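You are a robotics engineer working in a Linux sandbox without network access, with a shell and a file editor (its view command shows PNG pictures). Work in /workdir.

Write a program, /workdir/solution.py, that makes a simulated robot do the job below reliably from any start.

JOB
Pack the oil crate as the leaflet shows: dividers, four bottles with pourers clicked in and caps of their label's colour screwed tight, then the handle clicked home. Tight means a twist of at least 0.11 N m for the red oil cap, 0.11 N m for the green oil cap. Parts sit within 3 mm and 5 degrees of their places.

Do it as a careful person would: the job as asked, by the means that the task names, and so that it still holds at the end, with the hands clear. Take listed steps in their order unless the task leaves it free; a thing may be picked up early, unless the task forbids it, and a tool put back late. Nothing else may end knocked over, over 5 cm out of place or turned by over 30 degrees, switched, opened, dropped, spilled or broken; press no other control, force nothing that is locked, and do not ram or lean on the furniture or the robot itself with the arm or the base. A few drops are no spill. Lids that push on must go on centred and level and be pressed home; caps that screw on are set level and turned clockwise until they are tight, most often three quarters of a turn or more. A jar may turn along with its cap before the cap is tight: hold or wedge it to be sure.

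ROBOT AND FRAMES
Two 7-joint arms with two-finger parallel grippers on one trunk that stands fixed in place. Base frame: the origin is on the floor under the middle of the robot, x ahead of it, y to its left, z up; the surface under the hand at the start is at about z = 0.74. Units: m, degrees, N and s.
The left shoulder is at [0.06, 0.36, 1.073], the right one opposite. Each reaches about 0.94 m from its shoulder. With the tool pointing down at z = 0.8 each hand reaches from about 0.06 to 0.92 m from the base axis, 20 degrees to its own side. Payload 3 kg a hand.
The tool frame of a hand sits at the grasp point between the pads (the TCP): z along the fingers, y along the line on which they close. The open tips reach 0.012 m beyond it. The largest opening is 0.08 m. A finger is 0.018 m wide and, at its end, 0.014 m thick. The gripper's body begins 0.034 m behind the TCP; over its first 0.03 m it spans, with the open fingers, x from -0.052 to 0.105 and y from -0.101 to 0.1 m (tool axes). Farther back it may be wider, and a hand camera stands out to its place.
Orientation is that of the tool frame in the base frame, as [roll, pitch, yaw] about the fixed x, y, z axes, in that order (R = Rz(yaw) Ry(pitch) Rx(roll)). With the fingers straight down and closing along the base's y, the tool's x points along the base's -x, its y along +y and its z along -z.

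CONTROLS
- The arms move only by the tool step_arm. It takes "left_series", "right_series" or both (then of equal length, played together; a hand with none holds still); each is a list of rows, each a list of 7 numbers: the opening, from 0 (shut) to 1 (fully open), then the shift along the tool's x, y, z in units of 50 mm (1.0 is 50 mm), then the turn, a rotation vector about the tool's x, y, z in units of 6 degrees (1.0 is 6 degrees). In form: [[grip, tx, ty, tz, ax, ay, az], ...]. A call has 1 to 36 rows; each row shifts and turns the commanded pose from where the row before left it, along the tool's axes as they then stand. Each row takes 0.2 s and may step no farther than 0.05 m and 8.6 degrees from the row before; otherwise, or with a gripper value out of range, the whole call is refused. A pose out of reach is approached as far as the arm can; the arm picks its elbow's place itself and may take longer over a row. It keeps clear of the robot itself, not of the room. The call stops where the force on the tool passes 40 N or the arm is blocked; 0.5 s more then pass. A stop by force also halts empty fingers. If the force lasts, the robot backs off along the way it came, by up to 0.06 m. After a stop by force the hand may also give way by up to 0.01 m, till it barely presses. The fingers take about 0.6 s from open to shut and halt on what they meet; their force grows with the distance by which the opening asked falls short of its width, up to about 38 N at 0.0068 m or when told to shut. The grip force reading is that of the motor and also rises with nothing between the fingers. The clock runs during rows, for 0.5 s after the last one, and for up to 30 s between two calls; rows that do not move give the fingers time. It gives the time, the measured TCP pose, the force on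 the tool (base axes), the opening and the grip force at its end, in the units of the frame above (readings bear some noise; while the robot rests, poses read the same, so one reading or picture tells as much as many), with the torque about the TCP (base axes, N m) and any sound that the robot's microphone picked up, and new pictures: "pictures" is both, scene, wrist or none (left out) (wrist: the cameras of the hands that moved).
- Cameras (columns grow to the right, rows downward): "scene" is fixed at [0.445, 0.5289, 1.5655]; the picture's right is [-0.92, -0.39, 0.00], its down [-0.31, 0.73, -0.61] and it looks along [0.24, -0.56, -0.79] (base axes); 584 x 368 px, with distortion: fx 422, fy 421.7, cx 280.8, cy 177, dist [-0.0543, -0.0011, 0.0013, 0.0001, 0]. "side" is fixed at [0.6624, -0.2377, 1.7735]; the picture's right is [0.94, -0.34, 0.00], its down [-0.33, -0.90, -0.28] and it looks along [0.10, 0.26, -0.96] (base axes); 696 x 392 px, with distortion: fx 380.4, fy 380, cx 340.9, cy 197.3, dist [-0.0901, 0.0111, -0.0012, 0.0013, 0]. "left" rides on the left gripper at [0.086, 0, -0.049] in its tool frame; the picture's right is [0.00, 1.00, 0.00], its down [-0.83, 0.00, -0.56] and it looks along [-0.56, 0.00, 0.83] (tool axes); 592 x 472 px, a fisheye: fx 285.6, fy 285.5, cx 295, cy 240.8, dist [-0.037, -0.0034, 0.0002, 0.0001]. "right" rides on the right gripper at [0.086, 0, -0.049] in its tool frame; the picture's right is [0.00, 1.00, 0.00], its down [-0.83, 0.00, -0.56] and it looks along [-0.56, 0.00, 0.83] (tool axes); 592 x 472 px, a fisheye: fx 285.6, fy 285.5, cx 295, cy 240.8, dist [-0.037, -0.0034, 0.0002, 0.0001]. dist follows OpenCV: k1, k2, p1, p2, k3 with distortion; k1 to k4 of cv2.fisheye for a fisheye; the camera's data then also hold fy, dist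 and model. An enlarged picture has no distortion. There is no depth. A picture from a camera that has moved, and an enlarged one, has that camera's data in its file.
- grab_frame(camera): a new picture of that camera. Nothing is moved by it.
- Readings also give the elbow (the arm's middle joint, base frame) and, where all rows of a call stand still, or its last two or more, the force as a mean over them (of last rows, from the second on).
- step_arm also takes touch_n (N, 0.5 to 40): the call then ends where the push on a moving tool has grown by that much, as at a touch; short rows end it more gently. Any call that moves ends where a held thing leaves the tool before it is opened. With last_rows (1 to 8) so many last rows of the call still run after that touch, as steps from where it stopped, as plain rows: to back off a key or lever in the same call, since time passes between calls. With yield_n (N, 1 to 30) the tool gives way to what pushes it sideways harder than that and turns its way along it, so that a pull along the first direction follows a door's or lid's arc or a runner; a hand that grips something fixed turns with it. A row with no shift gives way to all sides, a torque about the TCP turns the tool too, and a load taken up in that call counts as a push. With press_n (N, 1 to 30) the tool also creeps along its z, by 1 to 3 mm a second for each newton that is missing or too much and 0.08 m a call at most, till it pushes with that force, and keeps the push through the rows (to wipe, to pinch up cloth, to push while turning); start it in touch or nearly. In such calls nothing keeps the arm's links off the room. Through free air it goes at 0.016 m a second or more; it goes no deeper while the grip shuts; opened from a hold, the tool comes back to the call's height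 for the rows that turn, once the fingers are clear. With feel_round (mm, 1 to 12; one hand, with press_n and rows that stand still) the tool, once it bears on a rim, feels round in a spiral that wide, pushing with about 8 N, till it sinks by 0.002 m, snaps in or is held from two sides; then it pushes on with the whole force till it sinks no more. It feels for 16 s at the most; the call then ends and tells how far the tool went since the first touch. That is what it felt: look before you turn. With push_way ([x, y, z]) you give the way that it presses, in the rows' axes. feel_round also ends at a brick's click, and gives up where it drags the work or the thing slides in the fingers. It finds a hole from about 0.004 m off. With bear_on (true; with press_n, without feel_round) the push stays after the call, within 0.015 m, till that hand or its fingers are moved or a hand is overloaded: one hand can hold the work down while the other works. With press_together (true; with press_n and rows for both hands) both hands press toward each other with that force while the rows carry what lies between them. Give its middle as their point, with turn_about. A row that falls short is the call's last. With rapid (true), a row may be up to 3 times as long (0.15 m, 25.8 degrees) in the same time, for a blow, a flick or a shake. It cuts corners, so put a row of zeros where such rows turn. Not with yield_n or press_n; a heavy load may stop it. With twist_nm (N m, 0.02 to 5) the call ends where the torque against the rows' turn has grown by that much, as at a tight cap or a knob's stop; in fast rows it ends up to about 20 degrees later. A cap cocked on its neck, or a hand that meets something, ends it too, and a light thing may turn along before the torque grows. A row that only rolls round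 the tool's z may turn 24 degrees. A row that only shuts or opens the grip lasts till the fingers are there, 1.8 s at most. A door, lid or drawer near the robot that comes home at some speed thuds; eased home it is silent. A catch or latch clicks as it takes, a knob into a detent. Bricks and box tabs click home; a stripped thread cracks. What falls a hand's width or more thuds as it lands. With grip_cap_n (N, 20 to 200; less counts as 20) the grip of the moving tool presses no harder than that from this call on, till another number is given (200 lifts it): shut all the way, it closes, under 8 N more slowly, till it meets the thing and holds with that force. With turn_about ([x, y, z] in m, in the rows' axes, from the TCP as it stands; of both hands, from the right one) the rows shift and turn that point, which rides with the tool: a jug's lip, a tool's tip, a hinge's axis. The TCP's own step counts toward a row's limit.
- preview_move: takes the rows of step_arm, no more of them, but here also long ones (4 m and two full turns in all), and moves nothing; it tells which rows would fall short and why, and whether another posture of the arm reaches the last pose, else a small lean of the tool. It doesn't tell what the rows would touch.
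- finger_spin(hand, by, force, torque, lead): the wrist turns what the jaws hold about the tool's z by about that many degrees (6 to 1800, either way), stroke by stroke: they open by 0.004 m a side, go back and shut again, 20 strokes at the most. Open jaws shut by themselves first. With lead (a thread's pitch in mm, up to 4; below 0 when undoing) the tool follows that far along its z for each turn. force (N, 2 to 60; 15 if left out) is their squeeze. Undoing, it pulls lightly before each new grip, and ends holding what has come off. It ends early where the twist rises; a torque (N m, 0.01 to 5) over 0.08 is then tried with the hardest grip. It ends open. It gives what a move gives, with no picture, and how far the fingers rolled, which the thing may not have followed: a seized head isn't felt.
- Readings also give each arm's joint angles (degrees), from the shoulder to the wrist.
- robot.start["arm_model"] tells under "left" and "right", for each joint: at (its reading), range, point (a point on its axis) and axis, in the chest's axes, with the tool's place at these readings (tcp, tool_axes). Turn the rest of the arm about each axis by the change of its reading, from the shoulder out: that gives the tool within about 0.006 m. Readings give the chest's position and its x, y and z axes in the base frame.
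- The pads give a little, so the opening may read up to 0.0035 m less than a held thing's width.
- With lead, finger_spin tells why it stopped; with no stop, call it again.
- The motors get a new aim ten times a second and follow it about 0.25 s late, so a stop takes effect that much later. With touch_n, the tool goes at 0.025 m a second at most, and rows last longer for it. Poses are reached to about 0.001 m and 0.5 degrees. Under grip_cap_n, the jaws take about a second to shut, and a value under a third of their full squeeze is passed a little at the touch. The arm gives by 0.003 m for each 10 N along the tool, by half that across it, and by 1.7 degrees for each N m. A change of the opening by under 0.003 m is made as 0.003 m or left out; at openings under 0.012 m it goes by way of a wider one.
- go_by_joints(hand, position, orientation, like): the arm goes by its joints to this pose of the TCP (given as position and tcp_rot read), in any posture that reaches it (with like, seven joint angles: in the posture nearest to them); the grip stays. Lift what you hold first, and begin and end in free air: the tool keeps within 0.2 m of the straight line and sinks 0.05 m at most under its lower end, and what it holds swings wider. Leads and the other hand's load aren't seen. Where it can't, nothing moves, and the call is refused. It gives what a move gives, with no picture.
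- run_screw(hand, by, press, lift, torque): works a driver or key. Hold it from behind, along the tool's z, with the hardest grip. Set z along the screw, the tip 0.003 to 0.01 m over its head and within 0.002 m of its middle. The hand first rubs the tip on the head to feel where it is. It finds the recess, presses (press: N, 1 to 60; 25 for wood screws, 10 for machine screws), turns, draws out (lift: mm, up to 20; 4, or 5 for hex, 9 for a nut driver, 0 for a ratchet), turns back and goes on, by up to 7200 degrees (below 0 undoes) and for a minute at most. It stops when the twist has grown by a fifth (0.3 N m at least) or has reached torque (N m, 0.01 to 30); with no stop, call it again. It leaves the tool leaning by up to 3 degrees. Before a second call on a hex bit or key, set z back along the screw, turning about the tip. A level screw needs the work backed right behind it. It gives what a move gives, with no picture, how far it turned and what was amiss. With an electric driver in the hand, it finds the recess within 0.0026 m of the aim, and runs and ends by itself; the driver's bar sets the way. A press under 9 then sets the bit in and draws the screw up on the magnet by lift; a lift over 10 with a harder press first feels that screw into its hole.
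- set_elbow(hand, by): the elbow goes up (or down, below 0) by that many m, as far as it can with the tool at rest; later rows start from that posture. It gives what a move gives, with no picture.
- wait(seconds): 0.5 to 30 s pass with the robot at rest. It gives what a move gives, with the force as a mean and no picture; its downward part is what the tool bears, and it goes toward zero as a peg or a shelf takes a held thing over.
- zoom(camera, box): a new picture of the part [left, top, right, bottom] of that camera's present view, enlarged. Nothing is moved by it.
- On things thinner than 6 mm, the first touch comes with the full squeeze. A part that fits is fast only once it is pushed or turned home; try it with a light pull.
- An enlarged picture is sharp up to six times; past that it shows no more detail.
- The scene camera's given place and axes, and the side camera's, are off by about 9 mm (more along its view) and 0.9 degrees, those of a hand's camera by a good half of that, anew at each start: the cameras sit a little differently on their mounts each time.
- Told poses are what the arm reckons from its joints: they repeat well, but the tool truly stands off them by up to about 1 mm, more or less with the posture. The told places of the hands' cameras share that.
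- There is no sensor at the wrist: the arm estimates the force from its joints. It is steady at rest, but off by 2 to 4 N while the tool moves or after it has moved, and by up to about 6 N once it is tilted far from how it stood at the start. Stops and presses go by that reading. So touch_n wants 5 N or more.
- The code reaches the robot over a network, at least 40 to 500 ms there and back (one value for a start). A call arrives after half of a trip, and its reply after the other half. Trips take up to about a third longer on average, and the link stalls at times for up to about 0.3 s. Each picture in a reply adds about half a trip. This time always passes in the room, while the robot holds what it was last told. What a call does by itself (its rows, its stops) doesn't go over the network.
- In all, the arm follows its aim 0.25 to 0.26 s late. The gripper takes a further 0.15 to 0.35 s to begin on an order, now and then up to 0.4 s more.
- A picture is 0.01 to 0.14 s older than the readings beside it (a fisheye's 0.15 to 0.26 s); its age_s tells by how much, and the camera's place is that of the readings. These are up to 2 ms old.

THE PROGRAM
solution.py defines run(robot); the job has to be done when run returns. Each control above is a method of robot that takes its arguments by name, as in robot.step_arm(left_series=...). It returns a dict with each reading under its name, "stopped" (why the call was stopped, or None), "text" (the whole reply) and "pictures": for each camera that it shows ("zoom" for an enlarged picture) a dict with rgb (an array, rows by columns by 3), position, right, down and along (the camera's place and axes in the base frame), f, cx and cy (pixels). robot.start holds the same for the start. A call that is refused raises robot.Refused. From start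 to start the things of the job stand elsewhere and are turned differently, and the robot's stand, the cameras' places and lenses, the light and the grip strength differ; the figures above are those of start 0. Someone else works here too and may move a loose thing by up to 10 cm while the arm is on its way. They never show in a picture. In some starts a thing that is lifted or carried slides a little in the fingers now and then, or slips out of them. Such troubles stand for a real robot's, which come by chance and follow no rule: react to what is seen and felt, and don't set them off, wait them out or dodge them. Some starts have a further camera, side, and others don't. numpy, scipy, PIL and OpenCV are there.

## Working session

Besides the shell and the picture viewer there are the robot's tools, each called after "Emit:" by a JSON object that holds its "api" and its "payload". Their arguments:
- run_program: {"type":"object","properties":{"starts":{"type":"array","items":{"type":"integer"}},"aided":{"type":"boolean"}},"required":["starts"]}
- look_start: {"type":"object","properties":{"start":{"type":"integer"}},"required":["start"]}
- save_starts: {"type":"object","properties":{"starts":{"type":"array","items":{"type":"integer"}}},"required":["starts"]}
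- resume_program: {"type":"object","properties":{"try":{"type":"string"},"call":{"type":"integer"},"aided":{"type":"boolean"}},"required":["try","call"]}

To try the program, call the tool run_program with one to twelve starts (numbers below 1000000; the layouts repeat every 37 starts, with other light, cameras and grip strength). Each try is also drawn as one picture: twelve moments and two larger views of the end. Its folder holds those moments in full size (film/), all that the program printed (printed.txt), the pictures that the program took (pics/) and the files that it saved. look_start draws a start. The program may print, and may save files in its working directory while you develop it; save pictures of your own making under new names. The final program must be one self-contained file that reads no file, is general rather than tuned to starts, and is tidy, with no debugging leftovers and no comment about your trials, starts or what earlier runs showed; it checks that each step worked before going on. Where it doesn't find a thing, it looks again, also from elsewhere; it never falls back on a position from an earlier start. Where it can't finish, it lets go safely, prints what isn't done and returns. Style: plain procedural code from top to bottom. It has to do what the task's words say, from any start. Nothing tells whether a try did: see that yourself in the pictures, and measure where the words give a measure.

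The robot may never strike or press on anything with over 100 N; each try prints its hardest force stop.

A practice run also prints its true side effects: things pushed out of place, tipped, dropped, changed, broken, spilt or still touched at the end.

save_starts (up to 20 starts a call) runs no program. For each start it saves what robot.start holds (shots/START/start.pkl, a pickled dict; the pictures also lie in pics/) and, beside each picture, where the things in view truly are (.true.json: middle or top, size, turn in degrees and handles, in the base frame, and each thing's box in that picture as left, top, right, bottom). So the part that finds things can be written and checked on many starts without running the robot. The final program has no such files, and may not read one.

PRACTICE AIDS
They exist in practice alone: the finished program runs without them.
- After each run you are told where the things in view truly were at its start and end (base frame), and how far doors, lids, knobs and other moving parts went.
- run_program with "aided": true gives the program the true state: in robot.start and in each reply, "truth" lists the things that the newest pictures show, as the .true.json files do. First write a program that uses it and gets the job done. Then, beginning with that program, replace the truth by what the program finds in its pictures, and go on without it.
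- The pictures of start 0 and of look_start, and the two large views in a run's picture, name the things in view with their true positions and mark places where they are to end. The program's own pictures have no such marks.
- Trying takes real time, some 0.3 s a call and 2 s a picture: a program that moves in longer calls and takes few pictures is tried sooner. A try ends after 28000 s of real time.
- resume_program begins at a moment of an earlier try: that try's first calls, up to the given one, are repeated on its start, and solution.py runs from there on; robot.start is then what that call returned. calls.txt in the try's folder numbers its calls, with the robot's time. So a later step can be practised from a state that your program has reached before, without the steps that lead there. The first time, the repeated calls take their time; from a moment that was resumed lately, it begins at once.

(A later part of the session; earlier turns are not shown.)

```bash
cd /workdir && cat src/e_table.py src/f_arm.py src/g_plan.py
```

```text
# ---------------------------------------------------------------- the table and its trays

TRAY_HALF = vec(0.15, 0.125)

# Half sizes and heights of the stands in which some parts come.
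STANDS = {"divider": ((0.04, 0.012), 0.017), "handle": ((0.076, 0.018), 0.03)}


def find_trays(views, cells):
    dark = layer(views, cells, "tray", TABLE + 0.008)[0]
    reach = span(0.23, CELL)
    points = grid(reach, reach, [0.0])
    yaws, scores = np.arange(-15, 16, 1.5), []
    for yaw in yaws:
        outside = (abs(apply(upright(0, 0, 0, -yaw), points)[:, :2]) - TRAY_HALF).max(1).reshape(len(reach), -1)
        kernel = (-np.sign(outside) * (abs(outside) < 0.02)).astype(np.float32)
        scores.append(cv2.filter2D(dark, -1, kernel / kernel.clip(0).sum(), borderType=cv2.BORDER_CONSTANT))
    scores, trays = np.array(scores), []
    for _ in range(2):
        turn, *place = np.unravel_index(scores.argmax(), scores.shape)
        if scores.max() < 0.3:
            break
        trays.append(upright(*cells[tuple(place)][:2], TABLE, yaws[turn]))
        scores[:, np.linalg.norm(cells - cells[tuple(place)], axis=2) < 0.24] = 0
    return trays


def off_tray(points):
    """Level distance from the nearest tray's outline; below zero on a tray."""
    distances = [(abs(apply(inverse(tray), points)[..., :2]) - TRAY_HALF).max(-1) for tray in world.trays]
    return np.min(distances + [np.ones(points.shape[:-1])], axis=0)


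def level_at(points):
    return np.where(off_tray(points) < 0, TRAY, TABLE)[()]


def room_at(points):
    """How far the level surface goes on around each point."""
    return sample(world.room, (points[..., 1::-1] - (AREA[1][0], AREA[0][0])) / CELL)


def map_table(views):
    """Maps where there is level room, and what stands in the hands' way besides the parts."""
    cells = cells_of(AREA)
    outside = off_tray(cells)
    xs, ys = cells[..., 0], cells[..., 1]
    across = (ys[0] > ys[outside < 0].min() - 0.14) & (ys[0] < ys[outside < 0].max() + 0.14)
    wood = layer(views, cells, "table", TABLE)[0]
    profile = np.median((wood + layer(views, cells, "bright", TABLE)[0])[:, across], axis=1)
    front = xs[2:-2, 0][np.argmax((profile[4:] - profile[:-4]) * (abs(xs[2:-2, 0] - xs[outside < 0].min() + 0.08) < 0.075))]

    parts = np.vstack([cloud_of(thing) for thing in world.things])
    near_part = cKDTree(parts[:, :2]).query(cells[..., :2], distance_upper_bound=0.03)[0] < 0.03
    strange = ((wood < 0.3) & (outside > 0.006) & ~near_part & (xs > front)).astype(np.uint8)
    strange = cv2.blur(strange.astype(np.float32), (21, 21)) > 0.5
    heights = np.minimum(0.01 + 1.2 * CELL * np.cumsum(strange, axis=0), 0.22) * strange
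    heights[(outside > -0.012) & (outside < 0.002)] = 0.012
    for pose, half, height in world.stands:
        heights[(abs(apply(inverse(pose), cells)[..., :2]) < half).all(-1)] = height

    level = (heights == 0) & (xs > front) & (xs < xs[outside < 0].max()) & across
    world.room = cv2.distanceTransform(np.pad(level, 1).astype(np.uint8), cv2.DIST_L2, 5)[1:-1, 1:-1] * CELL
    world.fixtures = (cells + (TABLE + heights)[..., None] * UP)[::4, ::4][heights[::4, ::4] > 0]


# ---------------------------------------------------------------- moving the arms

HOME = {"left": (0.45, 0.45, 1.08), "right": (0.45, -0.45, 1.08)}
SIDE = {"left": 1, "right": -1}
FINGERS_DOWN = frame(turn=(0, 180, 0))
FULL_OPENING = 0.08


class Trouble(Exception):
    """A step went wrong; a fresh look at the table may show how to go on."""


def tool_of(hand):
    pose = frame(world.reading[hand + "_position"])
    pose[:3, :3] = Rotation.from_euler("xyz", world.reading[hand + "_tcp_rot"], degrees=True).as_matrix()
    return pose


def width_of(hand):
    return world.reading[hand + "_gripper_width"]


def held_by(hand):
    return next((thing for thing in world.things if thing.holder == hand), None)


def call(control, **arguments):
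    """Uses one of the robot's controls, keeps its readings, and notices when a held thing is gone."""
    reply = getattr(world.robot, control)(**arguments)
    world.reading.update(reply)
    for hand in HANDS:
        moved = hand + "_series" in arguments or arguments.get("hand") == hand
        if moved and (reply["stopped"] or "press_n" in arguments or control == "finger_spin"):
            world.aim[hand] = tool_of(hand)
    for hand in HANDS:
        thing = held_by(hand)
        if thing:
            relocate(thing, tool_of(hand) @ thing.grip)
            if width_of(hand) < 0.5 * world.held_width[hand]:
                thing.holder = None
                raise Trouble(f"the {thing.kind} slipped out of the {hand} hand")
    return reply


def tool_pose(place, yaw, lean=(0, 0, 0)):
    """At yaw 0 the fingers close along y with the camera toward the robot; lean is a level rotation vector."""
    return frame(place, lean) @ upright(0, 0, 0, yaw) @ FINGERS_DOWN


def middle_yaw(hand, place):
    """The yaw at which the wrist's last joint is in the middle of its range."""
    return bearing(place - SHOULDER[hand]) - 45 * SIDE[hand]


def angles_of(hand, pose):
    axis = np.cross(-UP, pose[:3, 2])
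    lean = axis / (np.linalg.norm(axis) + 1e-12) * (180 - tilt_of(pose))
    middle = middle_yaw(hand, pose[:3, 3])
    return middle + wrap(yaw_of(frame(turn=-lean) @ pose @ FINGERS_DOWN) - middle), lean


def spare_reach(hand, pose):
    """How much farther from the shoulder the wrist could be."""
    along = pose[:3, 2]
    flange = pose[:3, 3] - 0.207 * along - SHOULDER[hand]
    return 0.719 - np.hypot(flange @ along, np.linalg.norm(np.cross(flange, along)) - 0.088)


def steps_between(hand, start, goal, stride):
    (yaw, lean), (last_yaw, last_lean) = angles_of(hand, start), angles_of(hand, goal)
    way = goal[:3, 3] - start[:3, 3]
    count = int(max(np.linalg.norm(way) / stride, (abs(last_yaw - yaw) + np.linalg.norm(last_lean - lean)) / 8)) + 1
    return [tool_pose(start[:3, 3] + part * way, yaw + part * (last_yaw - yaw), lean + part * (last_lean - lean))
            for part in np.arange(1, count + 1) / count]


def still(hand, count):
    return [[world.opening[hand] / FULL_OPENING, 0, 0, 0, 0, 0, 0]] * count


def turning(hand, step, count):
    """Rows that each roll the tool by so many degrees, clockwise as it looks along its fingers."""
    return [[world.opening[hand] / FULL_OPENING, 0, 0, 0, 0, 0, step / 6]] * count


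def rows_along(hand, poses):
    steps = [inverse(last) @ pose for last, pose in zip([world.aim[hand]] + poses, poses)]
    return [[float(value) for value in (world.opening[hand] / FULL_OPENING, *step[:3, 3] / 0.05, *turn_of(step) / 6)] for step in steps]


def poses_through(hand, goals, stride):
    """Steps that lead from the present aim through the poses, with a pause at each corner."""
    poses = []
    for goal in goals:
        poses += poses[-1:] + steps_between(hand, poses[-1] if poses else world.aim[hand], goal, stride)
    return poses


def rows_through(hand, goals, stride=0.04):
    return rows_along(hand, poses_through(hand, goals, stride))


def play(series, pictures="none", **options):
    """Plays rows for one hand or both; returns the last reply."""
    count = max(map(len, series.values()))
    for first in range(0, count, 36):
        parts = {hand: (rows + still(hand, count))[:count][first:first + 36] for hand, rows in series.items()}
        for hand, rows in parts.items():
            for row in np.array(rows):
                world.aim[hand] = world.aim[hand] @ frame(0.05 * row[1:4], 6 * row[4:])
        reply = call("step_arm", **{hand + "_series": rows for hand, rows in parts.items()}, **options,
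                     pictures=pictures if first + 36 >= count else "none")
        if reply["stopped"] and not options:
            raise Trouble(f"the arm was stopped: {reply['stopped']}")
        if reply["stopped"]:
            break
    return reply


def is_at(hand, goal, place_within, turn_within):
    miss = inverse(tool_of(hand)) @ goal
    return abs(miss[:3, 3]).max() < place_within and abs(turn_of(miss)).max() < turn_within


def move(hand, *goals, stride=0.04, pictures="none"):
    """Moves through the poses and makes sure that the last one is reached.

    Rows are relative, so the aim kept here is drawn halfway toward the reading each time, lest it drift.
    """
    for _ in range(3):
        reply = play({hand: rows_through(hand, goals, stride) + still(hand, 2 * (pictures != "none"))}, pictures)
        if not goals or is_at(hand, goals[-1], 0.0025, 1.2):
            drift = inverse(world.aim[hand]) @ tool_of(hand)
            world.aim[hand] = world.aim[hand] @ frame(drift[:3, 3] / 2, turn_of(drift) / 2)
            return reply
        world.aim[hand], goals = tool_of(hand), goals[-1:]
    raise Trouble(f"the {hand} arm doesn't reach its aim")


def move_exactly(hand, goal):
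    for _ in range(4):
        move(hand, goal)
        if is_at(hand, goal, 0.0006, 0.35):
            break


def can_reach(hand, *goals):
    poses = poses_through(hand, goals, 0.04)
    rows = rows_along(hand, poses[::-(len(poses) // 36 + 1)][::-1])
    return "short" not in world.robot.preview_move(**{hand + "_series": rows})["text"]


def feel(hand, by, force):
    """Moves slowly till something is touched; tells whether it was."""
    return bool(play({hand: rows_through(hand, [shifted(world.aim[hand], by)], 0.004)}, touch_n=force)["stopped"])


def lift(hand, height):
    play({hand: rows_through(hand, [shifted(world.aim[hand], height * UP)], 0.02)})


def is_held_up(hand):
    return tool_of(hand)[2, 3] - world.aim[hand][2, 3] > 0.0016


def wiggle(hand):
    """Slides the tool round in a small level spiral and back to its middle."""
    spiral = [shifted(world.aim[hand], 0.000125 * k * heading(40 * k)) for k in (*range(4, 25), 12, 0)]
    play({hand: rows_along(hand, spiral)})


def set_opening(hand, opening):
    world.opening[hand] = min(opening, FULL_OPENING)
    play({hand: still(hand, 1)})


def view_from(hand, picture):
    return make_view(hand, picture, world.reading[hand + "_position"], width_of(hand))


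def look(hand, *goals):
    """Moves through the poses, if any, and takes a picture at rest."""
    return view_from(hand, move(hand, *goals, pictures="wrist")["pictures"][hand])


def enlarge(view, points):
    """A new, enlarged picture of these points from where the view was taken."""
    spots, size = project(view, points), vec(*view.image.shape[1::-1])
    half = np.clip(np.ptp(spots, axis=0).max() / 2 + 12, 140, 200)
    middle = np.clip((spots.min(0) + spots.max(0)) / 2, half, size - half)
    box = [int(value) for value in (*(middle - half), *(middle + half))]
    return view_from(view.hand, call("zoom", camera=view.hand, box=box)["pictures"]["zoom"])


# ---------------------------------------------------------------- choosing grips and ways

# For each family: how wide it is between the pads, and how much wider the fingers open around it.
GRIP_WIDTH = {"crate": 0.0088, "divider": 0.005, "bottle": 0.026, "pourer": 0.013, "cap": 0.032, "handle": 0.013}
GRIP_PLAY = {"crate": 0.016, "divider": 0.018, "bottle": 0.016, "pourer": 0.014, "cap": 0.016, "handle": 0.016}
RELEASE_PLAY = 0.008

# Where along its axis a toppled thing is held, and how wide it is there.
TOPPLED_GRIP = {"bottle": (0.12, 0.026), "pourer": (0.0105, 0.0225), "cap": (0.015, 0.032)}


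def hand_boxes(opening):
    """Low and high corners of the boxes that make up the half of a hand on its +y side."""
    half = opening / 2
    return np.array([[(-0.0095, half, -0.008), (0.0095, half + 0.0145, 0.012)],
                     [(-0.012, half + 0.004, -0.034), (0.012, half + 0.026, -0.008)],
                     [(-0.026, 0, -0.105), (0.026, 0.103, -0.034)],
                     [(-0.053, 0, -0.09), (0.106, 0.017, -0.034)],
                     [(-0.05, 0, -0.2), (0.05, 0.105, -0.105)]])


def hand_points(opening, step):
    half = np.vstack([grid(*[np.linspace(a, b, int((b - a) / step) + 2) for a, b in box.T]) for box in hand_boxes(opening)])
    return np.vstack([half, half * (1, -1, 1)])


HAND_CORNERS = hand_points(0.04, 1)


def obstacles(*ignored):
    """Points of all that stands around, and the thing to which each belongs."""
    things = [thing for thing in world.things if not (thing.holder or thing in ignored or thing.seat and world.crate.holder)]
    clouds = [world.fixtures] + [cloud_of(thing) for thing in things]
    return np.vstack(clouds), np.repeat(np.array([None] + things), [len(cloud) for cloud in clouds])


def is_toppled(thing):
    return family(thing) in TOPPLED_GRIP and tilt_of(thing.pose) > 20


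def can_park(thing):
    return thing is not None and not thing.seat and family(thing) in TOPPLED_GRIP


def rate(hand, tool, opening, around):
    """The cost of a tool pose, and the loose things that would have to make way for it."""
    place = tool[:3, 3]
    yaw, _ = angles_of(hand, tool)
    spare, off_middle = spare_reach(hand, tool), abs(yaw - middle_yaw(hand, place))
    if spare < 0.004 or off_middle > 150 or SIDE[hand] * place[1] < -0.25:
        return np.inf, set()
    corners = apply(tool, HAND_CORNERS)
    if (corners[:, 2] - level_at(corners)).min() < 0.0005:
        return np.inf, set()
    points, owners = around
    local = apply(inverse(tool), points)
    local[:, 1] = abs(local[:, 1])
    near = (abs(local[:, :2]).max(1) < 0.13) & (local[:, 2] < 0.03)
    boxes, local = hand_boxes(opening)[:, :, None], local[near]
    gaps = np.linalg.norm(np.maximum(boxes[:, 0] - local, local - boxes[:, 1]).clip(0), axis=2).min(0)
    blockers = set(filter(can_park, set(owners[near][gaps < 0.004])))
    gap = gaps[[owner not in blockers for owner in owners[near]] if blockers else ...].min(initial=1)
    if gap < 0.001:
        return np.inf, set()
    cost = ramp(gap, 0.016, 0.004) + 6 * ramp(gap, 0.004, 0.001) + ramp(spare, 0.02, 0.004) + 0.4 * (off_middle / 150) ** 2
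    return cost + 3 * len(blockers), blockers


def way_to_hold(hold, width, cost=0.0, lean=np.eye(4), rest=np.eye(4)):
    """The tool's pose in a thing's axes; the thing may have to follow a lean of the tool, and may be put down at a slant."""
    return SimpleNamespace(hold=hold, width=width, cost=cost, lean=lean, rest=rest)


def toppled_holds(thing):
    """Holds from the side of the thing's top, each with the least slant at which it can then be put down."""
    (height, width), tilt = TOPPLED_GRIP[family(thing)], tilt_of(thing.pose)
    upward = thing.pose[2, :3]
    spins = [bearing(-upward)] if tilt < 170 else range(0, 360, 30)
    slants = sorted(turn[1] + more for turn, _, _ in RESTS[thing.kind] for more in range(0, 32, 2))
    rests = [resting(thing.kind, (0, slant, 0)) for slant in slants if slant < tilt - 20]
    ways = []
    for spin, pitch, yaw, beyond in grid(spins, span(54, 3), (0, 180), (0, 0.003, 0.006)):
        hold = frame((0, 0, height), (0, pitch - tilt, 0)) @ tool_pose((0, 0, beyond), yaw)
        rest = next((rest for rest in rests if apply(rest @ hold, HAND_CORNERS)[:, 2].min() > 0.002), None)
        if rest is not None:
            spun = upright(0, 0, 0, spin)
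            steepest = max(abs(pitch), abs(pitch - tilt + tilt_of(rest)))
            ways.append(way_to_hold(spun @ hold, width, 0.15 * tilt_of(rest) + 0.02 * steepest + 50 * beyond, rest=rest @ inverse(spun)))
    return ways


def holds(thing):
    width = GRIP_WIDTH[family(thing)]
    if is_toppled(thing):
        return toppled_holds(thing)
    if family(thing) == "crate":
        return [way_to_hold(upright(0, 0, 0, side) @ tool_pose((0.0556, along, 0.058), yaw), width)
                for side, along, yaw in grid(range(0, 360, 90), (-0.027, 0.027), (90, -90))]
    if family(thing) == "divider":
        top = frame((0, 0, 0.047)) if tilt_of(thing.pose) < 90 else frame((0, 0, 0.009), (180, 0, 0))
        ways = [way_to_hold(top @ tool_pose((along, 0, 0), yaw), width, 60 * abs(along) + 0.3 * abs(roll),
                            frame((0, 0, 0.041), (roll, 0, 0)) @ frame((0, 0, -0.041)))
                for along, yaw, roll in grid((0, -0.016, 0.016, -0.028, 0.028), (0, 180), span(14, 2))]
        return [way for way in ways if tilt_of(thing.pose @ way.hold @ way.lean) > 173]
    if family(thing) == "handle":
        return [way_to_hold(tool_pose((0, 0, 0.15), yaw, (roll, 0, 0)), width, 0.15 * abs(roll)) for yaw, roll in grid((0, 180), span(24, 3))]
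    height = {"bottle": 0.121, "pourer": 0.0265, "cap": 0.027}[family(thing)]
    return [way_to_hold(tool_pose((0, 0, height + 0.00012 * abs(pitch)), yaw) @ frame(turn=(0, pitch, 0)), width, 0.6 * abs(pitch))
            for yaw, pitch in grid(range(0, 360, 15), span(14, 7))]


def pick_options(hand, thing):
    """The ways in which this hand can take the thing, cheapest first."""
    around, options = obstacles(thing), []
    for way in sorted(holds(thing), key=lambda way: way.cost):
        if options and way.cost > min(option.cost for option in options) + 4:
            break
        pick = thing.pose @ way.hold @ way.lean
        cost, blockers = rate(hand, pick, way.width + GRIP_PLAY[family(thing)], around)
        cost += 3 * sum(hand == other and apart(pick, failed) < 0.02 and np.linalg.norm(turn_of(inverse(pick) @ failed)) < 25
                        for other, failed in world.failed_picks)
        if cost < np.inf:
            options.append(SimpleNamespace(**{**vars(way), "cost": way.cost + cost}, hand=hand, thing=thing, pick=pick, blockers=blockers))
    return sorted(options, key=lambda option: option.cost)[:4 if is_round(thing) else 30]


def all_pick_options(thing):
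    return sorted((option for hand in HANDS for option in pick_options(hand, thing)), key=lambda option: option.cost)


def plan_move(options, targets, ignored=()):
    """The cheapest pick together with a way to put the thing at one of the target poses, or None."""
    best = None
    for option in options:
        hand, around = option.hand, obstacles(option.thing, *ignored)
        for target in targets:
            if best and option.cost >= best.cost:
                break
            put = target @ option.rest @ option.hold
            cost, blockers = rate(hand, put, option.width + RELEASE_PLAY, around)
            cost += option.cost + abs(angles_of(hand, put)[0] - angles_of(hand, option.pick)[0]) / 900
            if cost < (best.cost if best else np.inf):
                best = SimpleNamespace(**{**vars(option), "cost": cost, "blockers": option.blockers | blockers},
                                       target=target @ option.rest, put=put)
    return best


def turned_alike(pose, step):
    return [pose @ upright(0, 0, 0, yaw) for yaw in range(0, 360, step)]


def within_reach(hand, tool):
    toward = heading(bearing(SHOULDER[hand] - tool[:3, 3]))
    while spare_reach(hand, tool) < 0.004:
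        tool = shifted(tool, 0.003 * toward)
    return tool


def route_down(hand, goal):
    """Poses that lead to a goal close by: level till over it, then down."""
    return [shifted(goal, max(0, world.aim[hand][2, 3] - goal[2, 3]) * UP), goal]


def route(hand, goal):
    """Poses that lead to the goal: up, across above all that stands between, and down."""
    start, held = world.aim[hand], held_by(hand)
    origin = vec(AREA[0][0] - 0.3, AREA[1][0] - 0.3)
    heights = np.full((260, 400), TRAY, np.float32)

    def cells(points):
        return tuple(np.clip(((points[:, :2] - origin) / 0.005).astype(int), 0, np.array(heights.shape) - 1).T)

    points = obstacles()[0]
    np.maximum.at(heights, cells(points), points[:, 2])
    heights = cv2.dilate(heights, cv2.getStructuringElement(cv2.MORPH_ELLIPSE, (9, 9)))
    body = hand_points(max(width_of(hand), world.opening[hand]), 0.015)
    if held:
        body = np.vstack([body, apply(held.grip, SHAPES[held.kind].cloud) + 0.012 * UP])
    top = max(start[2, 3], goal[2, 3])
    for pose in [start] + steps_between(hand, start, goal, 0.015):
        points = apply(pose, body)
        top = max(top, pose[2, 3] + (heights[cells(points)] + 0.015 - points[:, 2]).max())
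    return [within_reach(hand, shifted(pose, (top - pose[2, 3]) * UP)) for pose in (start, goal) if top > pose[2, 3] + 0.001] + [goal]
```

```bash
cd /workdir && cat src/h_look.py
```

```text
# ---------------------------------------------------------------- keeping track of things

# Poses of the right hand for looking over the table (x, y, yaw, lean); the left hand mirrors them.
SURVEY = [(0.66, -0.34, -75, (0, 0, 0)), (0.60, -0.32, 0, (0, 15, 0)), (0.80, -0.32, 0, (0, -12, 0)),
          (0.70, -0.28, 80, (15, 0, 0)), (0.76, -0.32, 170, (0, 0, 0))]

# How far a held thing is searched for, and how far it is likely to be, from where it was: shifts and turns in the tool's axes.
# A held divider is seen only edge-on, which tells too little.
GRIP_RANGES = {"bottle": (0, 0, 0.003, 3, 8, 6), "pourer": (0.003, 0, 0.002, 0, 12, 0), "cap": (0.003, 0, 0, 0, 10, 0),
               "handle": (0.006, 0, 0, 8, 5, 0)}
GRIP_SPREADS = {"bottle": (0.001, 0.0003, 0.001, 1, 2, 3), "pourer": (0.001, 0.0003, 0.001, 1, 3, 0),
                "cap": (0.001, 0.0003, 0.0002, 1, 3, 0), "handle": (0.002, 0.0003, 0.001, 4, 2, 0.5)}


def survey(attempt):
    """Pictures of the table from both hands; each further attempt takes them from other places."""
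    aside = 0.06 * heading(137 * attempt) * (attempt > 0)
    views = []
    for x, y, yaw, lean in SURVEY:
        goals = {"right": tool_pose(vec(x, y, 1.03) + aside, yaw, lean),
                 "left": tool_pose(vec(x, -0.14 - y, 1.03) + aside, -yaw, vec(*lean) * (-1, 1, 1))}
        series = {hand: rows_through(hand, [within_reach(hand, goals[hand])], 0.045) + still(hand, 2) for hand in HANDS}
        pictures = play(series, "wrist")["pictures"]
        views += [view_from(hand, pictures[hand]) for hand in HANDS]
    return views


def parent_of(seat):
    return seat.below.part if seat.below else world.crate


def seat_pose(seat):
    return parent_of(seat).pose @ seat.pose


def cloud_in(seat):
    return apply(seat_pose(seat), SHAPES[seat.kind].cloud)


def open_seats():
    """The seats of the present step that still need work."""
    seats = [seat for seat in world.seats if not seat.done]
    return [seat for seat in seats if seat.stage == seats[0].stage]


def relocate(thing, pose):
    """Notes a thing's new pose, and that of all that is packed in it."""
    change = pose @ inverse(thing.pose)
    for other in world.things:
        if other.seat and parent_of(other.seat) is thing:
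            relocate(other, change @ other.pose)
    thing.pose = pose


def put_on_level(thing):
    """Sets the height of a loose thing by the surface on which it rests."""
    gap = level_at(middle_of(thing)) - cloud_of(thing)[:, 2].min()
    if abs(gap) < 0.008:
        relocate(thing, shifted(thing.pose, gap * UP))


def locate(thing, views, shift, turn, rise):
    """Measures a resting thing anew close to where it was; tells whether it is there."""
    pose, quality = fit_resting(thing, views, shift, turn, rise)
    if quality < CLEAR_FIT[family(thing)] and not thing.seat:
        pose, quality = max((pose, quality + 0.03), fit_resting(thing, views, 2.5 * shift, 2.5 * turn, rise), key=lambda fit: fit[1])
    if quality > FAIR_FIT[family(thing)]:
        relocate(thing, pose)
    return quality > FAIR_FIT[family(thing)]


def measure_grip(thing, views):
    """Measures how a thing sits in the fingers; tells whether it was seen."""
    ranges, spreads, before = vec(*GRIP_RANGES[family(thing)]), vec(*GRIP_SPREADS[family(thing)]), thing.grip

    def fit_from(slide):
        thing.grip = slide @ before
        grip, quality, count = fit_pose(thing, views, ranges, spreads, np.eye(4))
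        return quality * min(1, count / 20), grip

    quality, grip = fit_from(np.eye(4))
    if quality < CLEAR_FIT[family(thing)]:
        ranges[2], spreads[2] = 0.003, 0.002
        slides = [frame((0, 0, sunk), (0, pitch, 0)) for sunk in (0, 0.005, 0.01, 0.015) for pitch in (-14, 0, 14)]
        quality, grip = max([(quality + 0.1, grip), *map(fit_from, slides)], key=lambda fit: fit[0])
    thing.grip = grip if quality > 0.45 else before
    thing.pose = tool_of(thing.holder) @ thing.grip
    return quality > 0.45


def calibrate(views):
    """Finds out how the hand cameras sit and see, and finds the crate on the way."""
    own = {hand: [view for view in views if view.hand == hand] for hand in HANDS}
    for hand in HANDS:
        calibrate_on_fingers(hand, own[hand])
        measure_wood(hand, own[hand])
    if find_missing(views, "crate"):
        world.crate = world.things[0]
        for hand in HANDS:
            calibrate_on_crate(hand, own[hand])


def find_crate_again(views, area):
    """Looks for a crate that has been moved, with all that is in it; tells whether it was found."""
    crate, things = world.crate, world.things
    world.things = [thing for thing in things if thing.holder]
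    found = find_missing(views, "crate", area)
    world.things = things
    if found:
        turn = wrap(yaw_of(found[0].pose) - yaw_of(crate.pose), 180)
        relocate(crate, upright(*found[0].pose[:3, 3], yaw_of(crate.pose) + turn))
    return bool(found) and locate(crate, nearest_views(crate, views, 4), 0.004, 3, 0.002)


def make_way_for(hand):
    for other in world.busy - {hand}:
        move(other, *route(other, tool_pose(HOME[other], 0)))
    world.busy = {hand}


def inspect(thing):
    """Looks closely, from two sides, at how a thing rests near its place."""
    place = middle_of(thing)
    hand = "left" if place[1] > -0.05 else "right"
    make_way_for(hand)
    world.opening[hand] = FULL_OPENING
    views = []
    for turn in (-50, 50):
        poses = [within_reach(hand, tool_pose(place + rise * UP, middle_yaw(hand, place) + turn)) for rise in np.arange(0.06, 0.25, 0.02)]
        ratings = [rate(hand, pose, FULL_OPENING, obstacles()) for pose in poses]
        pose = next((pose for pose, (cost, blockers) in zip(poses, ratings) if cost < 2 and not blockers), poses[-1])
        views.append(look(hand, *route(hand, pose)))
    world.things.remove(thing)
    found = find_missing(views, thing.kind, around(place, 0.06 + SHAPES[thing.kind].high[2] / 2))
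    if not found:
        raise Trouble(f"the {thing.kind} can't be made out")
    put_on_level(found[0])


def find_in_seat(seat, views):
    """Looks whether a missing part has dropped into this seat."""
    thing, fits = Thing(seat.kind, None, seat=seat), []
    for height in (0, 0.005, 0.01, 0.015):
        thing.pose = shifted(seat_pose(seat), height * UP)
        fits.append(fit_resting(thing, nearest_views(thing, views, 4), 0.002, 2, 0.003))
    thing.pose, quality = max(fits, key=lambda fit: fit[1])
    if quality > GOOD_FIT[family(thing)]:
        seat.part = thing
        world.things.append(thing)


def tell_dividers_apart(views):
    """One divider comes with its slot up and one with its slot down; settles which is which."""
    dividers = [thing for thing in world.things if thing.kind == "divider" and not thing.seat]
    if len(dividers) < 2:
        return
    fits = []
    for divider in dividers:
        fits.append([])
        for pose in sorted((divider.pose, divider.pose @ frame((0, 0, 0.056), (180, 0, 0))), key=tilt_of):
            divider.pose = pose
            fits[-1].append(fit_resting(divider, nearest_views(divider, views, 8), 0, 0))
    order = max(((0, 1), (1, 0)), key=lambda order: sum(both[k][1] for both, k in zip(fits, order)))
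    for divider, both, k in zip(dividers, fits, order):
        divider.pose = both[k][0]


def take_stock(views):
    """Brings the list of things up to date; returns the kinds that are still missing."""
    world.trays = find_trays(views, cells_of(AREA)) or world.trays
    if not locate(world.crate, nearest_views(world.crate, views, 4), 0.008, 8, 0.002) and not find_crate_again(views, AREA):
        return ["crate"]
    for thing in list(world.things):
        settled = thing is world.crate or (thing.seat and thing.seat.done)
        if not settled and not locate(thing, nearest_views(thing, views, 4), 0.008, 8, 0.002):
            world.things.remove(thing)
            if thing.seat:
                thing.seat.part = None
    for kind in COUNTS:
        find_missing(views, kind)
    for seat in open_seats():
        if not seat.part and missing_count(seat.kind):
            find_in_seat(seat, views)
    tell_dividers_apart(views)
    for thing in world.things:
        if not thing.seat:
            put_on_level(thing)
    return [kind for kind in COUNTS if missing_count(kind)]


def look_over_table():
    for hand in HANDS:
        world.opening[hand] = FULL_OPENING
        lift(hand, max(0, 1.03 - tool_of(hand)[2, 3]))
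    world.busy = set(HANDS)
    for attempt in range(4):
        views = survey(attempt)
        if not world.crate:
            calibrate(views)
        missing = take_stock(views) if world.crate else ["crate"]
        if not missing:
            break
    else:
        raise Trouble("can't find: " + ", ".join(missing))
    if not world.stands:
        world.stands = [(thing.pose.copy(), *STANDS[thing.kind]) for thing in world.things if thing.kind in STANDS]
    map_table(views)
    for thing in list(filter(is_toppled, world.things)):
        inspect(thing)
```

```bash
cd /workdir && cat src/i_job.py
```

```text
# ---------------------------------------------------------------- taking and putting

def take(plan):
    hand, thing = plan.hand, plan.thing
    make_way_for(hand)
    world.failed_picks.append((hand, plan.pick))
    world.opening[hand] = min(plan.width + GRIP_PLAY[family(thing)], FULL_OPENING)
    back = 0.04 * (UP - plan.pick[:3, 2]) / 2
    views = [look(hand, *route(hand, shifted(plan.pick, back)))]
    if is_round(thing):
        views = [enlarge(views[0], cloud_of(thing))]
    if not locate(thing, views, 0.008, 6, 0.0003):
        raise Trouble(f"the {thing.kind} isn't where it was")
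    pick = thing.pose @ plan.hold @ plan.lean
    move_exactly(hand, shifted(pick, 0.7 * back))
    if feel(hand, -0.7 * back, 8):
        raise Trouble(f"the hand met something on its way to the {thing.kind}")
    set_opening(hand, 0)
    if not -0.003 < width_of(hand) - plan.width < 0.0025:
        raise Trouble(f"the fingers didn't close well on the {thing.kind}")
    world.failed_picks.pop()
    miss = inverse(tool_of(hand)) @ pick
    thing.grip = frame(miss[:3, 3] * (1, 0, 1), turn_of(miss) * (0, 1, 0)) @ inverse(plan.hold)
    thing.holder, thing.origin, world.held_width[hand] = hand, thing.pose, plan.width


def let_go(hand, thing, pose):
    """Opens the fingers around a thing that now rests at this pose, and draws back."""
    thing.holder = None
    relocate(thing, pose)
    set_opening(hand, world.held_width[hand] + RELEASE_PLAY)
    move(hand, shifted(world.aim[hand], 0.045 * (UP - world.aim[hand][:3, 2]) / 2), stride=0.02)


def set_down(plan):
    """Carries the held thing to a free place and stands it there, or as nearly as the hand can."""
    hand, thing = plan.hand, plan.thing
    lift(hand, 0.025)
    view = look(hand, *route(hand, shifted(plan.put, 0.012 * UP)))
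    if family(thing) in GRIP_RANGES and not is_toppled_at(thing.origin) and measure_grip(thing, [view, enlarge(view, cloud_of(thing))]):
        move(hand, shifted(plan.target @ inverse(thing.grip), 0.008 * UP))
    if is_toppled_at(thing.origin):
        lowest = min(cloud_of(thing)[:, 2].min(), apply(tool_of(hand), HAND_CORNERS)[:, 2].min() - 0.001)
        feel(hand, (level_at(plan.target[:3, 3]) + 0.0005 - lowest) * UP, 6)
        let_go(hand, thing, thing.pose)
        inspect(thing)
        return
    feel(hand, -0.02 * UP, 6)
    let_go(hand, thing, plan.target)
    if not locate(thing, [look(hand)], 0.008, 8, 0.0003):
        raise Trouble(f"the {thing.kind} doesn't stand where it was put")


def is_toppled_at(pose):
    return tilt_of(pose) > 20


def park(thing, needed, depth=0):
    """Stands a loose thing somewhere clear of the points that are needed for other work; tells whether anything was moved."""
    model = SHAPES[thing.kind]
    radius = np.linalg.norm(model.cloud[:, :2], axis=1).max() + 0.02 * is_toppled(thing)
    spots = thing.pose[:3, 3] + grid(span(0.5, 0.01), span(0.5, 0.01), [0])
    spots = spots[room_at(spots) > radius + 0.005]

    def distance_to(points):
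        return cKDTree(points[:, :2]).query(spots[:, :2])[0] - radius

    others = distance_to(np.vstack([cloud_of(other) for other in world.things if other is not thing]))
    wanted = distance_to(np.vstack([cloud_of(other) for other in world.things if family(other) in ("crate", "divider", "handle")]))
    cost = 3 * np.linalg.norm(spots - thing.pose[:3, 3], axis=1) + ramp(others, 0.04, 0.01) + ramp(wanted, 0.11, 0.04)
    if is_toppled(thing):
        cost += 3 * ramp(others, 0.1, 0.01) + ramp(room_at(spots), 0.06, 0.03)
    cost[(others < 0.01) | (distance_to(needed[needed[:, 2] < TRAY + model.high[2] + 0.01]) < 0.018)] = np.inf
    options = all_pick_options(thing)[:4]
    if options and all(option.blockers for option in options) and depth < 2:
        hand = apply(options[0].pick, hand_points(options[0].width + GRIP_PLAY[family(thing)], 0.008))
        return any(park(other, np.vstack([needed, hand]), depth + 1) for other in options[0].blockers)
    for spot in [spots[k] for k in np.argsort(cost)[:400:8] if cost[k] < np.inf]:
        plan = plan_move([option for option in options if not option.blockers], turned_alike(upright(*spot[:2], level_at(spot)), 20))
        if plan and not plan.blockers:
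            make_way_for(plan.hand)
            if can_reach(plan.hand, *route(plan.hand, plan.pick), shifted(plan.put, 0.1 * UP), plan.put):
                take(plan)
                set_down(plan)
                return True
    return False


def clear_way(plan, needed=np.zeros((0, 3))):
    """Parks one of the things that stand in the way of a plan."""
    hand = hand_points(plan.width + GRIP_PLAY[family(plan.thing)], 0.008)
    needed = np.vstack([needed, apply(plan.pick, hand), apply(plan.put, hand)])
    if not any(park(thing, needed) for thing in sorted(plan.blockers, key=lambda thing: -SHAPES[thing.kind].high[2])):
        raise Trouble(f"no room can be made for the {plan.thing.kind}")


# ---------------------------------------------------------------- getting ready

LONGEST_DRAW = 0.045


def stand_up_toppled():
    """Does one step toward standing up what lies; tells whether one was needed."""
    toppled = [thing for thing in world.things if is_toppled(thing)]
    if toppled and not any(park(thing, np.array([[0.0, 0.0, 0.0]])) for thing in toppled):
        raise Trouble(f"no way is found to stand up the {toppled[0].kind}")
    return bool(toppled)


def draw_tray_closer():
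    """If the far divider is out of reach, draws its tray a little closer by the near one; tells whether a step was done."""
    dividers = sorted((thing for thing in world.things if thing.kind == "divider" and not thing.seat), key=lambda thing: thing.pose[0, 3])
    if len(dividers) < 2 or world.tray_drawn:
        return False
    near, far = dividers
    toward = heading(180 + wrap(yaw_of(near.pose) + 90, 180))
    picks = [far.pose @ way.hold @ way.lean for way in holds(far) if way.cost < 2.3]
    way = next((way for way in np.arange(0, LONGEST_DRAW, 0.002) for pick in picks
                if spare_reach("left", shifted(pick, way * toward)) > 0.006), LONGEST_DRAW)
    if way < 0.003:
        return False
    way = min(way + 0.01, LONGEST_DRAW)
    plan = plan_move(all_pick_options(near), [shifted(near.pose, way * toward)], [far])
    if not plan:
        return False
    tray = min(world.trays, key=lambda tray: apart(tray, near.pose))
    swept = apply(shifted(tray, way * toward), grid(*[span(half, 0.005) for half in TRAY_HALF + 0.01], [0]))
    swept = swept[off_tray(swept) > 0]
    plan.blockers |= {thing for thing in world.things if can_park(thing) and off_tray(middle_of(thing)) > 0
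                      and cKDTree(swept[:, :2]).query(cloud_of(thing)[:, :2])[0].min() < 0.004}
    if plan.blockers:
        clear_way(plan, swept)
        return True
    take(plan)
    world.tray_drawn = True
    world.stands = [(shifted(pose, way * toward) if apart(pose, near.pose) < 0.1 else pose, *size) for pose, *size in world.stands]
    move(plan.hand, plan.put, stride=0.002)
    let_go(plan.hand, near, plan.target)
    for thing in world.things:
        if thing is not near and (abs(apply(inverse(tray), middle_of(thing))[:2]) < TRAY_HALF).all():
            thing.pose = shifted(thing.pose, way * toward)
    look_over_table()
    return True


def farther_shoulder(places):
    return np.max([np.linalg.norm(places[..., :2] - SHOULDER[hand][:2], axis=-1) for hand in HANDS], axis=0)


def bring_crate_closer():
    """Does one step toward standing the crate where both hands reach all of it; tells whether one was needed."""
    crate = world.crate
    now = farther_shoulder(crate.pose[:3, 3])
    if now < 0.75 or any(seat.part and seat.kind != "divider" for seat in world.seats):
        return False
    footprint = grid(span(0.06, 0.01), span(0.06, 0.01), [0])
    footprint = np.vstack([footprint, grid([-0.071, 0.071], span(0.015, 0.015), [0])])
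    places = crate.pose[:3, 3] + grid(span(0.25, 0.01), span(0.25, 0.01), [0])
    places = places[(room_at(places) > 0.06) & (off_tray(places) > 0) & (farther_shoulder(places) < now - 0.015)]
    loose = [thing for thing in world.things if thing is not crate and not thing.seat]
    choices = []
    for place in places:
        for turn in span(45, 15):
            target = upright(*place[:2], TABLE, yaw_of(crate.pose) + turn)
            room = room_at(apply(target, footprint)).min()
            if room > 0.005:
                local = apply(inverse(target), [middle_of(thing) for thing in loose])
                gaps = (abs(local[:, :2]) - (0.07, 0.06)).max(1) - [SHAPES[thing.kind].high[1] * 1.2 for thing in loose]
                cost = 120 * max(0, farther_shoulder(place) - 0.73) + abs(turn) / 60 + ramp(room, 0.02, 0.005)
                cost += 2 * apart(target, crate.pose) + (2 * (gaps < 0.01) + ramp(gaps, 0.035, 0.01)).sum()
                choices.append((cost, target, {thing for thing, gap in zip(loose, gaps) if gap < 0.01}))
    options = all_pick_options(crate)
    for cost, target, in_the_way in sorted(choices, key=lambda choice: choice[0])[:20]:
        plan = plan_move(options, [target], in_the_way)
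        if plan and all(map(can_park, in_the_way)) and cost < 120 * (now - 0.73):
            plan.blockers |= in_the_way
            if plan.blockers:
                clear_way(plan, apply(target, footprint))
            else:
                take(plan)
                set_down(plan)
            return True
    return False


# ---------------------------------------------------------------- packing

# For each family: how far above its seat it begins to go in, from how much higher the seat is looked at,
# how far above the seat it may come to rest before it is made fast, and how often it is tried.
ENTRY = {"divider": 0.058, "bottle": 0.058, "pourer": 0.008, "cap": 0.0145, "handle": 0.024}
LOOK_FROM = {"divider": 0.02, "bottle": 0.015, "pourer": 0.022, "cap": 0.036, "handle": 0.015}
RESTS_WITHIN = {"divider": 0.003, "bottle": 0.004, "pourer": 0.005, "cap": 0.0115, "handle": 0.007}
ATTEMPTS = {"divider": 4, "bottle": 4, "pourer": 6, "cap": 8, "handle": 4}

# Where the attempts aim, in the tool's axes, from the measured place.
FEELING_ROUND = np.array([(0, 0), (1.2, 0), (-1.2, 0), (0, 0), (0, 1), (0, -1), (2.4, 0), (-2.4, 0)]) / 1000

# A part that has gone in this deep is let go and looked at: it may have slid in the fingers and be home already.
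SURELY_IN = 0.036

# In N m: well above the 0.11 that counts as tight.
CAP_TWIST = 0.28


def make_seats():
    """Where each part belongs, in the order of the leaflet: in the crate's axes, or in those of the part below."""
    def seat(kind, pose, stage, below=None):
        return SimpleNamespace(kind=kind, pose=pose, stage=stage, below=below, part=None, done=False)

    seats = [seat("divider", upright(0, 0, 0.008), 0), seat("divider", upright(0, 0, 0.064, 90) @ frame(turn=(180, 0, 0)), 1)]
    for x in (-0.02725, 0.02725):
        for y, colour in ((-0.02725, "green"), (0.02725, "red")):
            bottle = seat(colour + " bottle", upright(x, y, 0.008), 2)
            pourer = seat("pourer", upright(0, 0, 0.12), 3, bottle)
            seats += [bottle, pourer, seat(colour + " cap", upright(0, 0, -0.004), 4, pourer)]
    return sorted(seats + [seat("handle", upright(0, 0, 0.036), 5)], key=lambda seat: seat.stage)


def plan_packing(seats):
    """The cheapest way to fill one of the seats, or to go on with a part that is in its seat but not yet fast."""
    plans = []
    for thing in world.things:
        fitting = [seat for seat in seats if seat.kind == thing.kind and (seat.part is thing or not (seat.part or thing.seat))]
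        for hand in HANDS if fitting else ():
            options = pick_options(hand, thing)
            for seat in fitting:
                beneath = [parent_of(seat), parent_of(seat.below)] if seat.below else []
                plan = plan_move(options, turned_alike(seat_pose(seat), 15 if is_round(thing) else 180), beneath)
                if plan:
                    plan.seat, plan.turn = seat, inverse(seat_pose(seat)) @ plan.target
                    plans.append(plan)
    return min(plans, key=lambda plan: plan.cost + 0.5 * (plan.hand not in world.busy), default=None)


def aim_of(plan):
    """The tool pose that brings the held part to its seat, as both were last measured."""
    return seat_pose(plan.seat) @ plan.turn @ inverse(plan.thing.grip)


def check_crate(view):
    if not locate(world.crate, [view], 0.006, 4, 0.001):
        raise Trouble("the crate isn't where it was")


def measure_both(plan, view):
    """Measures the held part and its seat in the same pictures, so that the camera's errors cancel."""
    thing, parent = plan.thing, parent_of(plan.seat)
    check_crate(view)
    if family(thing) not in GRIP_RANGES:
        return
    views = [view, enlarge(view, np.vstack([cloud_of(thing), cloud_in(plan.seat)]))]
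    if not measure_grip(thing, views):
        raise Trouble(f"the {thing.kind} can't be made out in the fingers")
    if parent is not world.crate:
        relocate(parent, shifted(parent.pose, seat_pose(parent.seat)[:3, 3] - parent.pose[:3, 3]))
        locate(parent, views, 0.0025, 2, 0.0001)


def height_over(hand, goal):
    return tool_of(hand)[2, 3] - goal[2, 3]


def nudge_down(hand, goal, height):
    """Pushes lightly toward a height over the goal, and wiggles if that is resisted; tells whether the tool got there."""
    move_to = shifted(goal, height * UP)
    play({hand: rows_through(hand, [move_to], 0.003)})
    if is_held_up(hand):
        wiggle(hand)
    return not is_held_up(hand)


def push_down(hand, goal, rests_within):
    """Feels down toward the goal, with a wiggle where the part sticks; tells whether it got there."""
    for _ in range(6):
        feel(hand, -(height_over(hand, goal) + 0.008) * UP, 6)
        if height_over(hand, goal) < rests_within:
            return True
        if not nudge_down(hand, goal, height_over(hand, goal) - 0.003):
            break
    return False


def ease_in(hand, goal, entry, rests_within):
    """Lowers the held part into a narrow place; tells whether it went all the way."""
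    if family(held_by(hand)) == "cap":
        feel(hand, -(height_over(hand, goal) + 0.002) * UP, 6)
        return height_over(hand, goal) < rests_within
    if feel(hand, (entry + 0.004 - height_over(hand, goal)) * UP, 8):
        return False
    return (all(nudge_down(hand, goal, max(entry - depth, rests_within)) for depth in (0.003, 0.006))
            and push_down(hand, goal, rests_within))


def lower_into_seat(plan):
    hand, kind = plan.hand, family(plan.thing)
    over = (ENTRY[kind] + LOOK_FROM[kind]) * UP
    packed = np.vstack([cloud_of(thing) for thing in world.things if thing.seat or thing is world.crate])
    lift(hand, 0.025)
    clear = shifted(aim_of(plan), (packed[:, 2].max() + 0.03 - cloud_in(plan.seat)[:, 2].min()) * UP)
    check_crate(look(hand, *route(hand, within_reach(hand, clear))))
    for aside in FEELING_ROUND[:ATTEMPTS[kind]]:
        measure_both(plan, look(hand, *route_down(hand, shifted(aim_of(plan), over))))
        goal = aim_of(plan) @ frame((*aside, 0))
        move_exactly(hand, shifted(goal, over))
        if ease_in(hand, goal, ENTRY[kind], RESTS_WITHIN[kind]) or height_over(hand, goal) < ENTRY[kind] - SURELY_IN:
            return
        move(hand, shifted(goal, over), stride=0.02)
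    raise Trouble(f"the {plan.thing.kind} won't go in")


def click_home(hand):
    """Presses the held part into its seat; tells whether it was heard to click."""
    return any("snap" in play({hand: still(hand, 10)}, press_n=30)["text"] for _ in range(2))


def twists_hard(hand, turn):
    """Turns the gripped cap slowly, bearing down on it so that the crate stays put; tells whether the twist rose."""
    reply = play({hand: still(hand, 3) + turning(hand, 3, turn // 3)}, press_n=20, twist_nm=CAP_TWIST)
    return "torque" in (reply["stopped"] or "")


def screw_tight(hand):
    """Runs the held cap down its three turns of thread; tells whether it was found tight twice at one angle.

    The bottle turns along till it wedges in its cell, so it is turned back toward the middle of that play.
    """
    x, y, _ = world.aim[hand][:3, 3]
    play({hand: turning(hand, 7, 4)}, press_n=5)
    held_by(hand).holder = None
    call("finger_spin", hand=hand, by=930, torque=CAP_TWIST, lead=3)
    for _ in range(5):
        place = vec(x, y, tool_of(hand)[2, 3])
        set_opening(hand, GRIP_WIDTH["cap"] + RELEASE_PLAY)
        move(hand, tool_pose(place, middle_yaw(hand, place) + 50))
        set_opening(hand, 0)
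        if twists_hard(hand, 99):
            play({hand: turning(hand, -1.5, 2)})
            if twists_hard(hand, 12):
                play({hand: turning(hand, -1.5, 2)})
                return True
    return False


def is_home(hand, seat):
    """Looks at a part that was just let go; tells whether it sits right in its seat."""
    view = look(hand)
    if family(seat.part) == "divider":
        place, (yaw, _) = world.aim[hand][:3, 3] + 0.045 * UP, angles_of(hand, world.aim[hand])
        across = tool_pose(place, yaw + np.copysign(70, middle_yaw(hand, place) - yaw))
        views = [view, look(hand, *route(hand, across))]
    else:
        views = [view, enlarge(view, cloud_of(seat.part))]
    if family(seat.part) == "cap":
        about_cap = frame(tool_of(hand)[:3, 3])
        relocate(world.crate, fit_pose(world.crate, [view], (0.003, 0.003, 0, 0, 0, 24), (0.003, 0.003, 0.0005, 0, 0, 4), about_cap)[0])
    if not (locate(world.crate, [view], 0.006, 4, 0.001) and locate(seat.part, views, 0.004, 4, 0.003)):
        raise Trouble(f"the {seat.kind} isn't seen in its place")
    miss = middle_of(seat.part) - apply(seat_pose(seat), SHAPES[seat.kind].middle)
    if np.linalg.norm(miss[:2]) > 0.005 or miss[2] > 0.003:
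        return False
    relocate(seat.part, shifted(seat.part.pose, -miss[2] * UP))
    return True


def pack(plan):
    hand, thing, seat = plan.hand, plan.thing, plan.seat
    again = seat.part is thing
    take(plan)
    if not again:
        lower_into_seat(plan)
        thing.seat, seat.part = seat, thing
    if family(thing) == "cap":
        fast = tilt_of(tool_of(hand)) > 178.5 and screw_tight(hand)
    elif family(thing) in ("pourer", "handle"):
        fast = click_home(hand) or again
    else:
        fast = not again or push_down(hand, aim_of(plan), RESTS_WITHIN[family(thing)])
    height = 0 if fast else max(0, height_over(hand, aim_of(plan)))
    let_go(hand, thing, shifted(seat_pose(seat) @ plan.turn, height * UP))
    seat.done = is_home(hand, seat) and fast
    if again and not seat.done:
        raise Trouble(f"the {thing.kind} isn't fast in its place")


def work_on(seats):
    """Does the next thing that brings one of these seats closer to being done."""
    if stand_up_toppled() or draw_tray_closer() or bring_crate_closer():
        return
    plan = plan_packing([seat for seat in seats if seat.part] or seats)
    if not plan:
        raise Trouble(f"no way is found to pack a {seats[0].kind}")
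    if plan.blockers:
        clear_way(plan)
    else:
        pack(plan)


def put_back(thing):
    """Returns a held thing to where it was taken."""
    hand, goal = thing.holder, thing.origin @ inverse(thing.grip)
    entry = STANDS[thing.kind][1] - 0.005 if thing.kind in STANDS else 0.002
    move(hand, *route(hand, shifted(goal, (entry + 0.03) * UP)))
    ease_in(hand, goal, entry, 0.002)
    let_go(hand, thing, thing.origin)


def free_hands():
    for hand in HANDS:
        if held_by(hand):
            put_back(held_by(hand))
        elif world.opening[hand] == 0:
            set_opening(hand, width_of(hand) + RELEASE_PLAY)


def begin(robot):
    world.robot, world.reading = robot, dict(robot.start)
    world.aim = {hand: tool_of(hand) for hand in HANDS}
    world.mount = {hand: NOMINAL_MOUNT for hand in HANDS}
    world.wood = {hand: np.zeros(3, np.float32) for hand in HANDS}
    world.opening = {hand: FULL_OPENING for hand in HANDS}
    world.held_width, world.busy = {}, set()
    world.things, world.trays, world.stands, world.crate = [], [], [], None
    world.tray_drawn, world.failed_picks = False, []
    world.seats = make_seats()


def run(robot):
    begin(robot)
    must_look, troubles = True, 0
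    while open_seats() and troubles < 8:
        try:
            if must_look:
                free_hands()
                look_over_table()
            must_look = False
            work_on(open_seats())
        except Trouble as trouble:
            print(f"Trouble: {trouble}.")
            must_look, troubles = True, troubles + 1
    free_hands()
    for hand in HANDS:
        move(hand, *route(hand, tool_pose(HOME[hand], 0)))
    undone = [seat.kind for seat in world.seats if not seat.done]
    print("Not done: " + ", ".join(undone) + "." if undone else "The crate is packed.")
```

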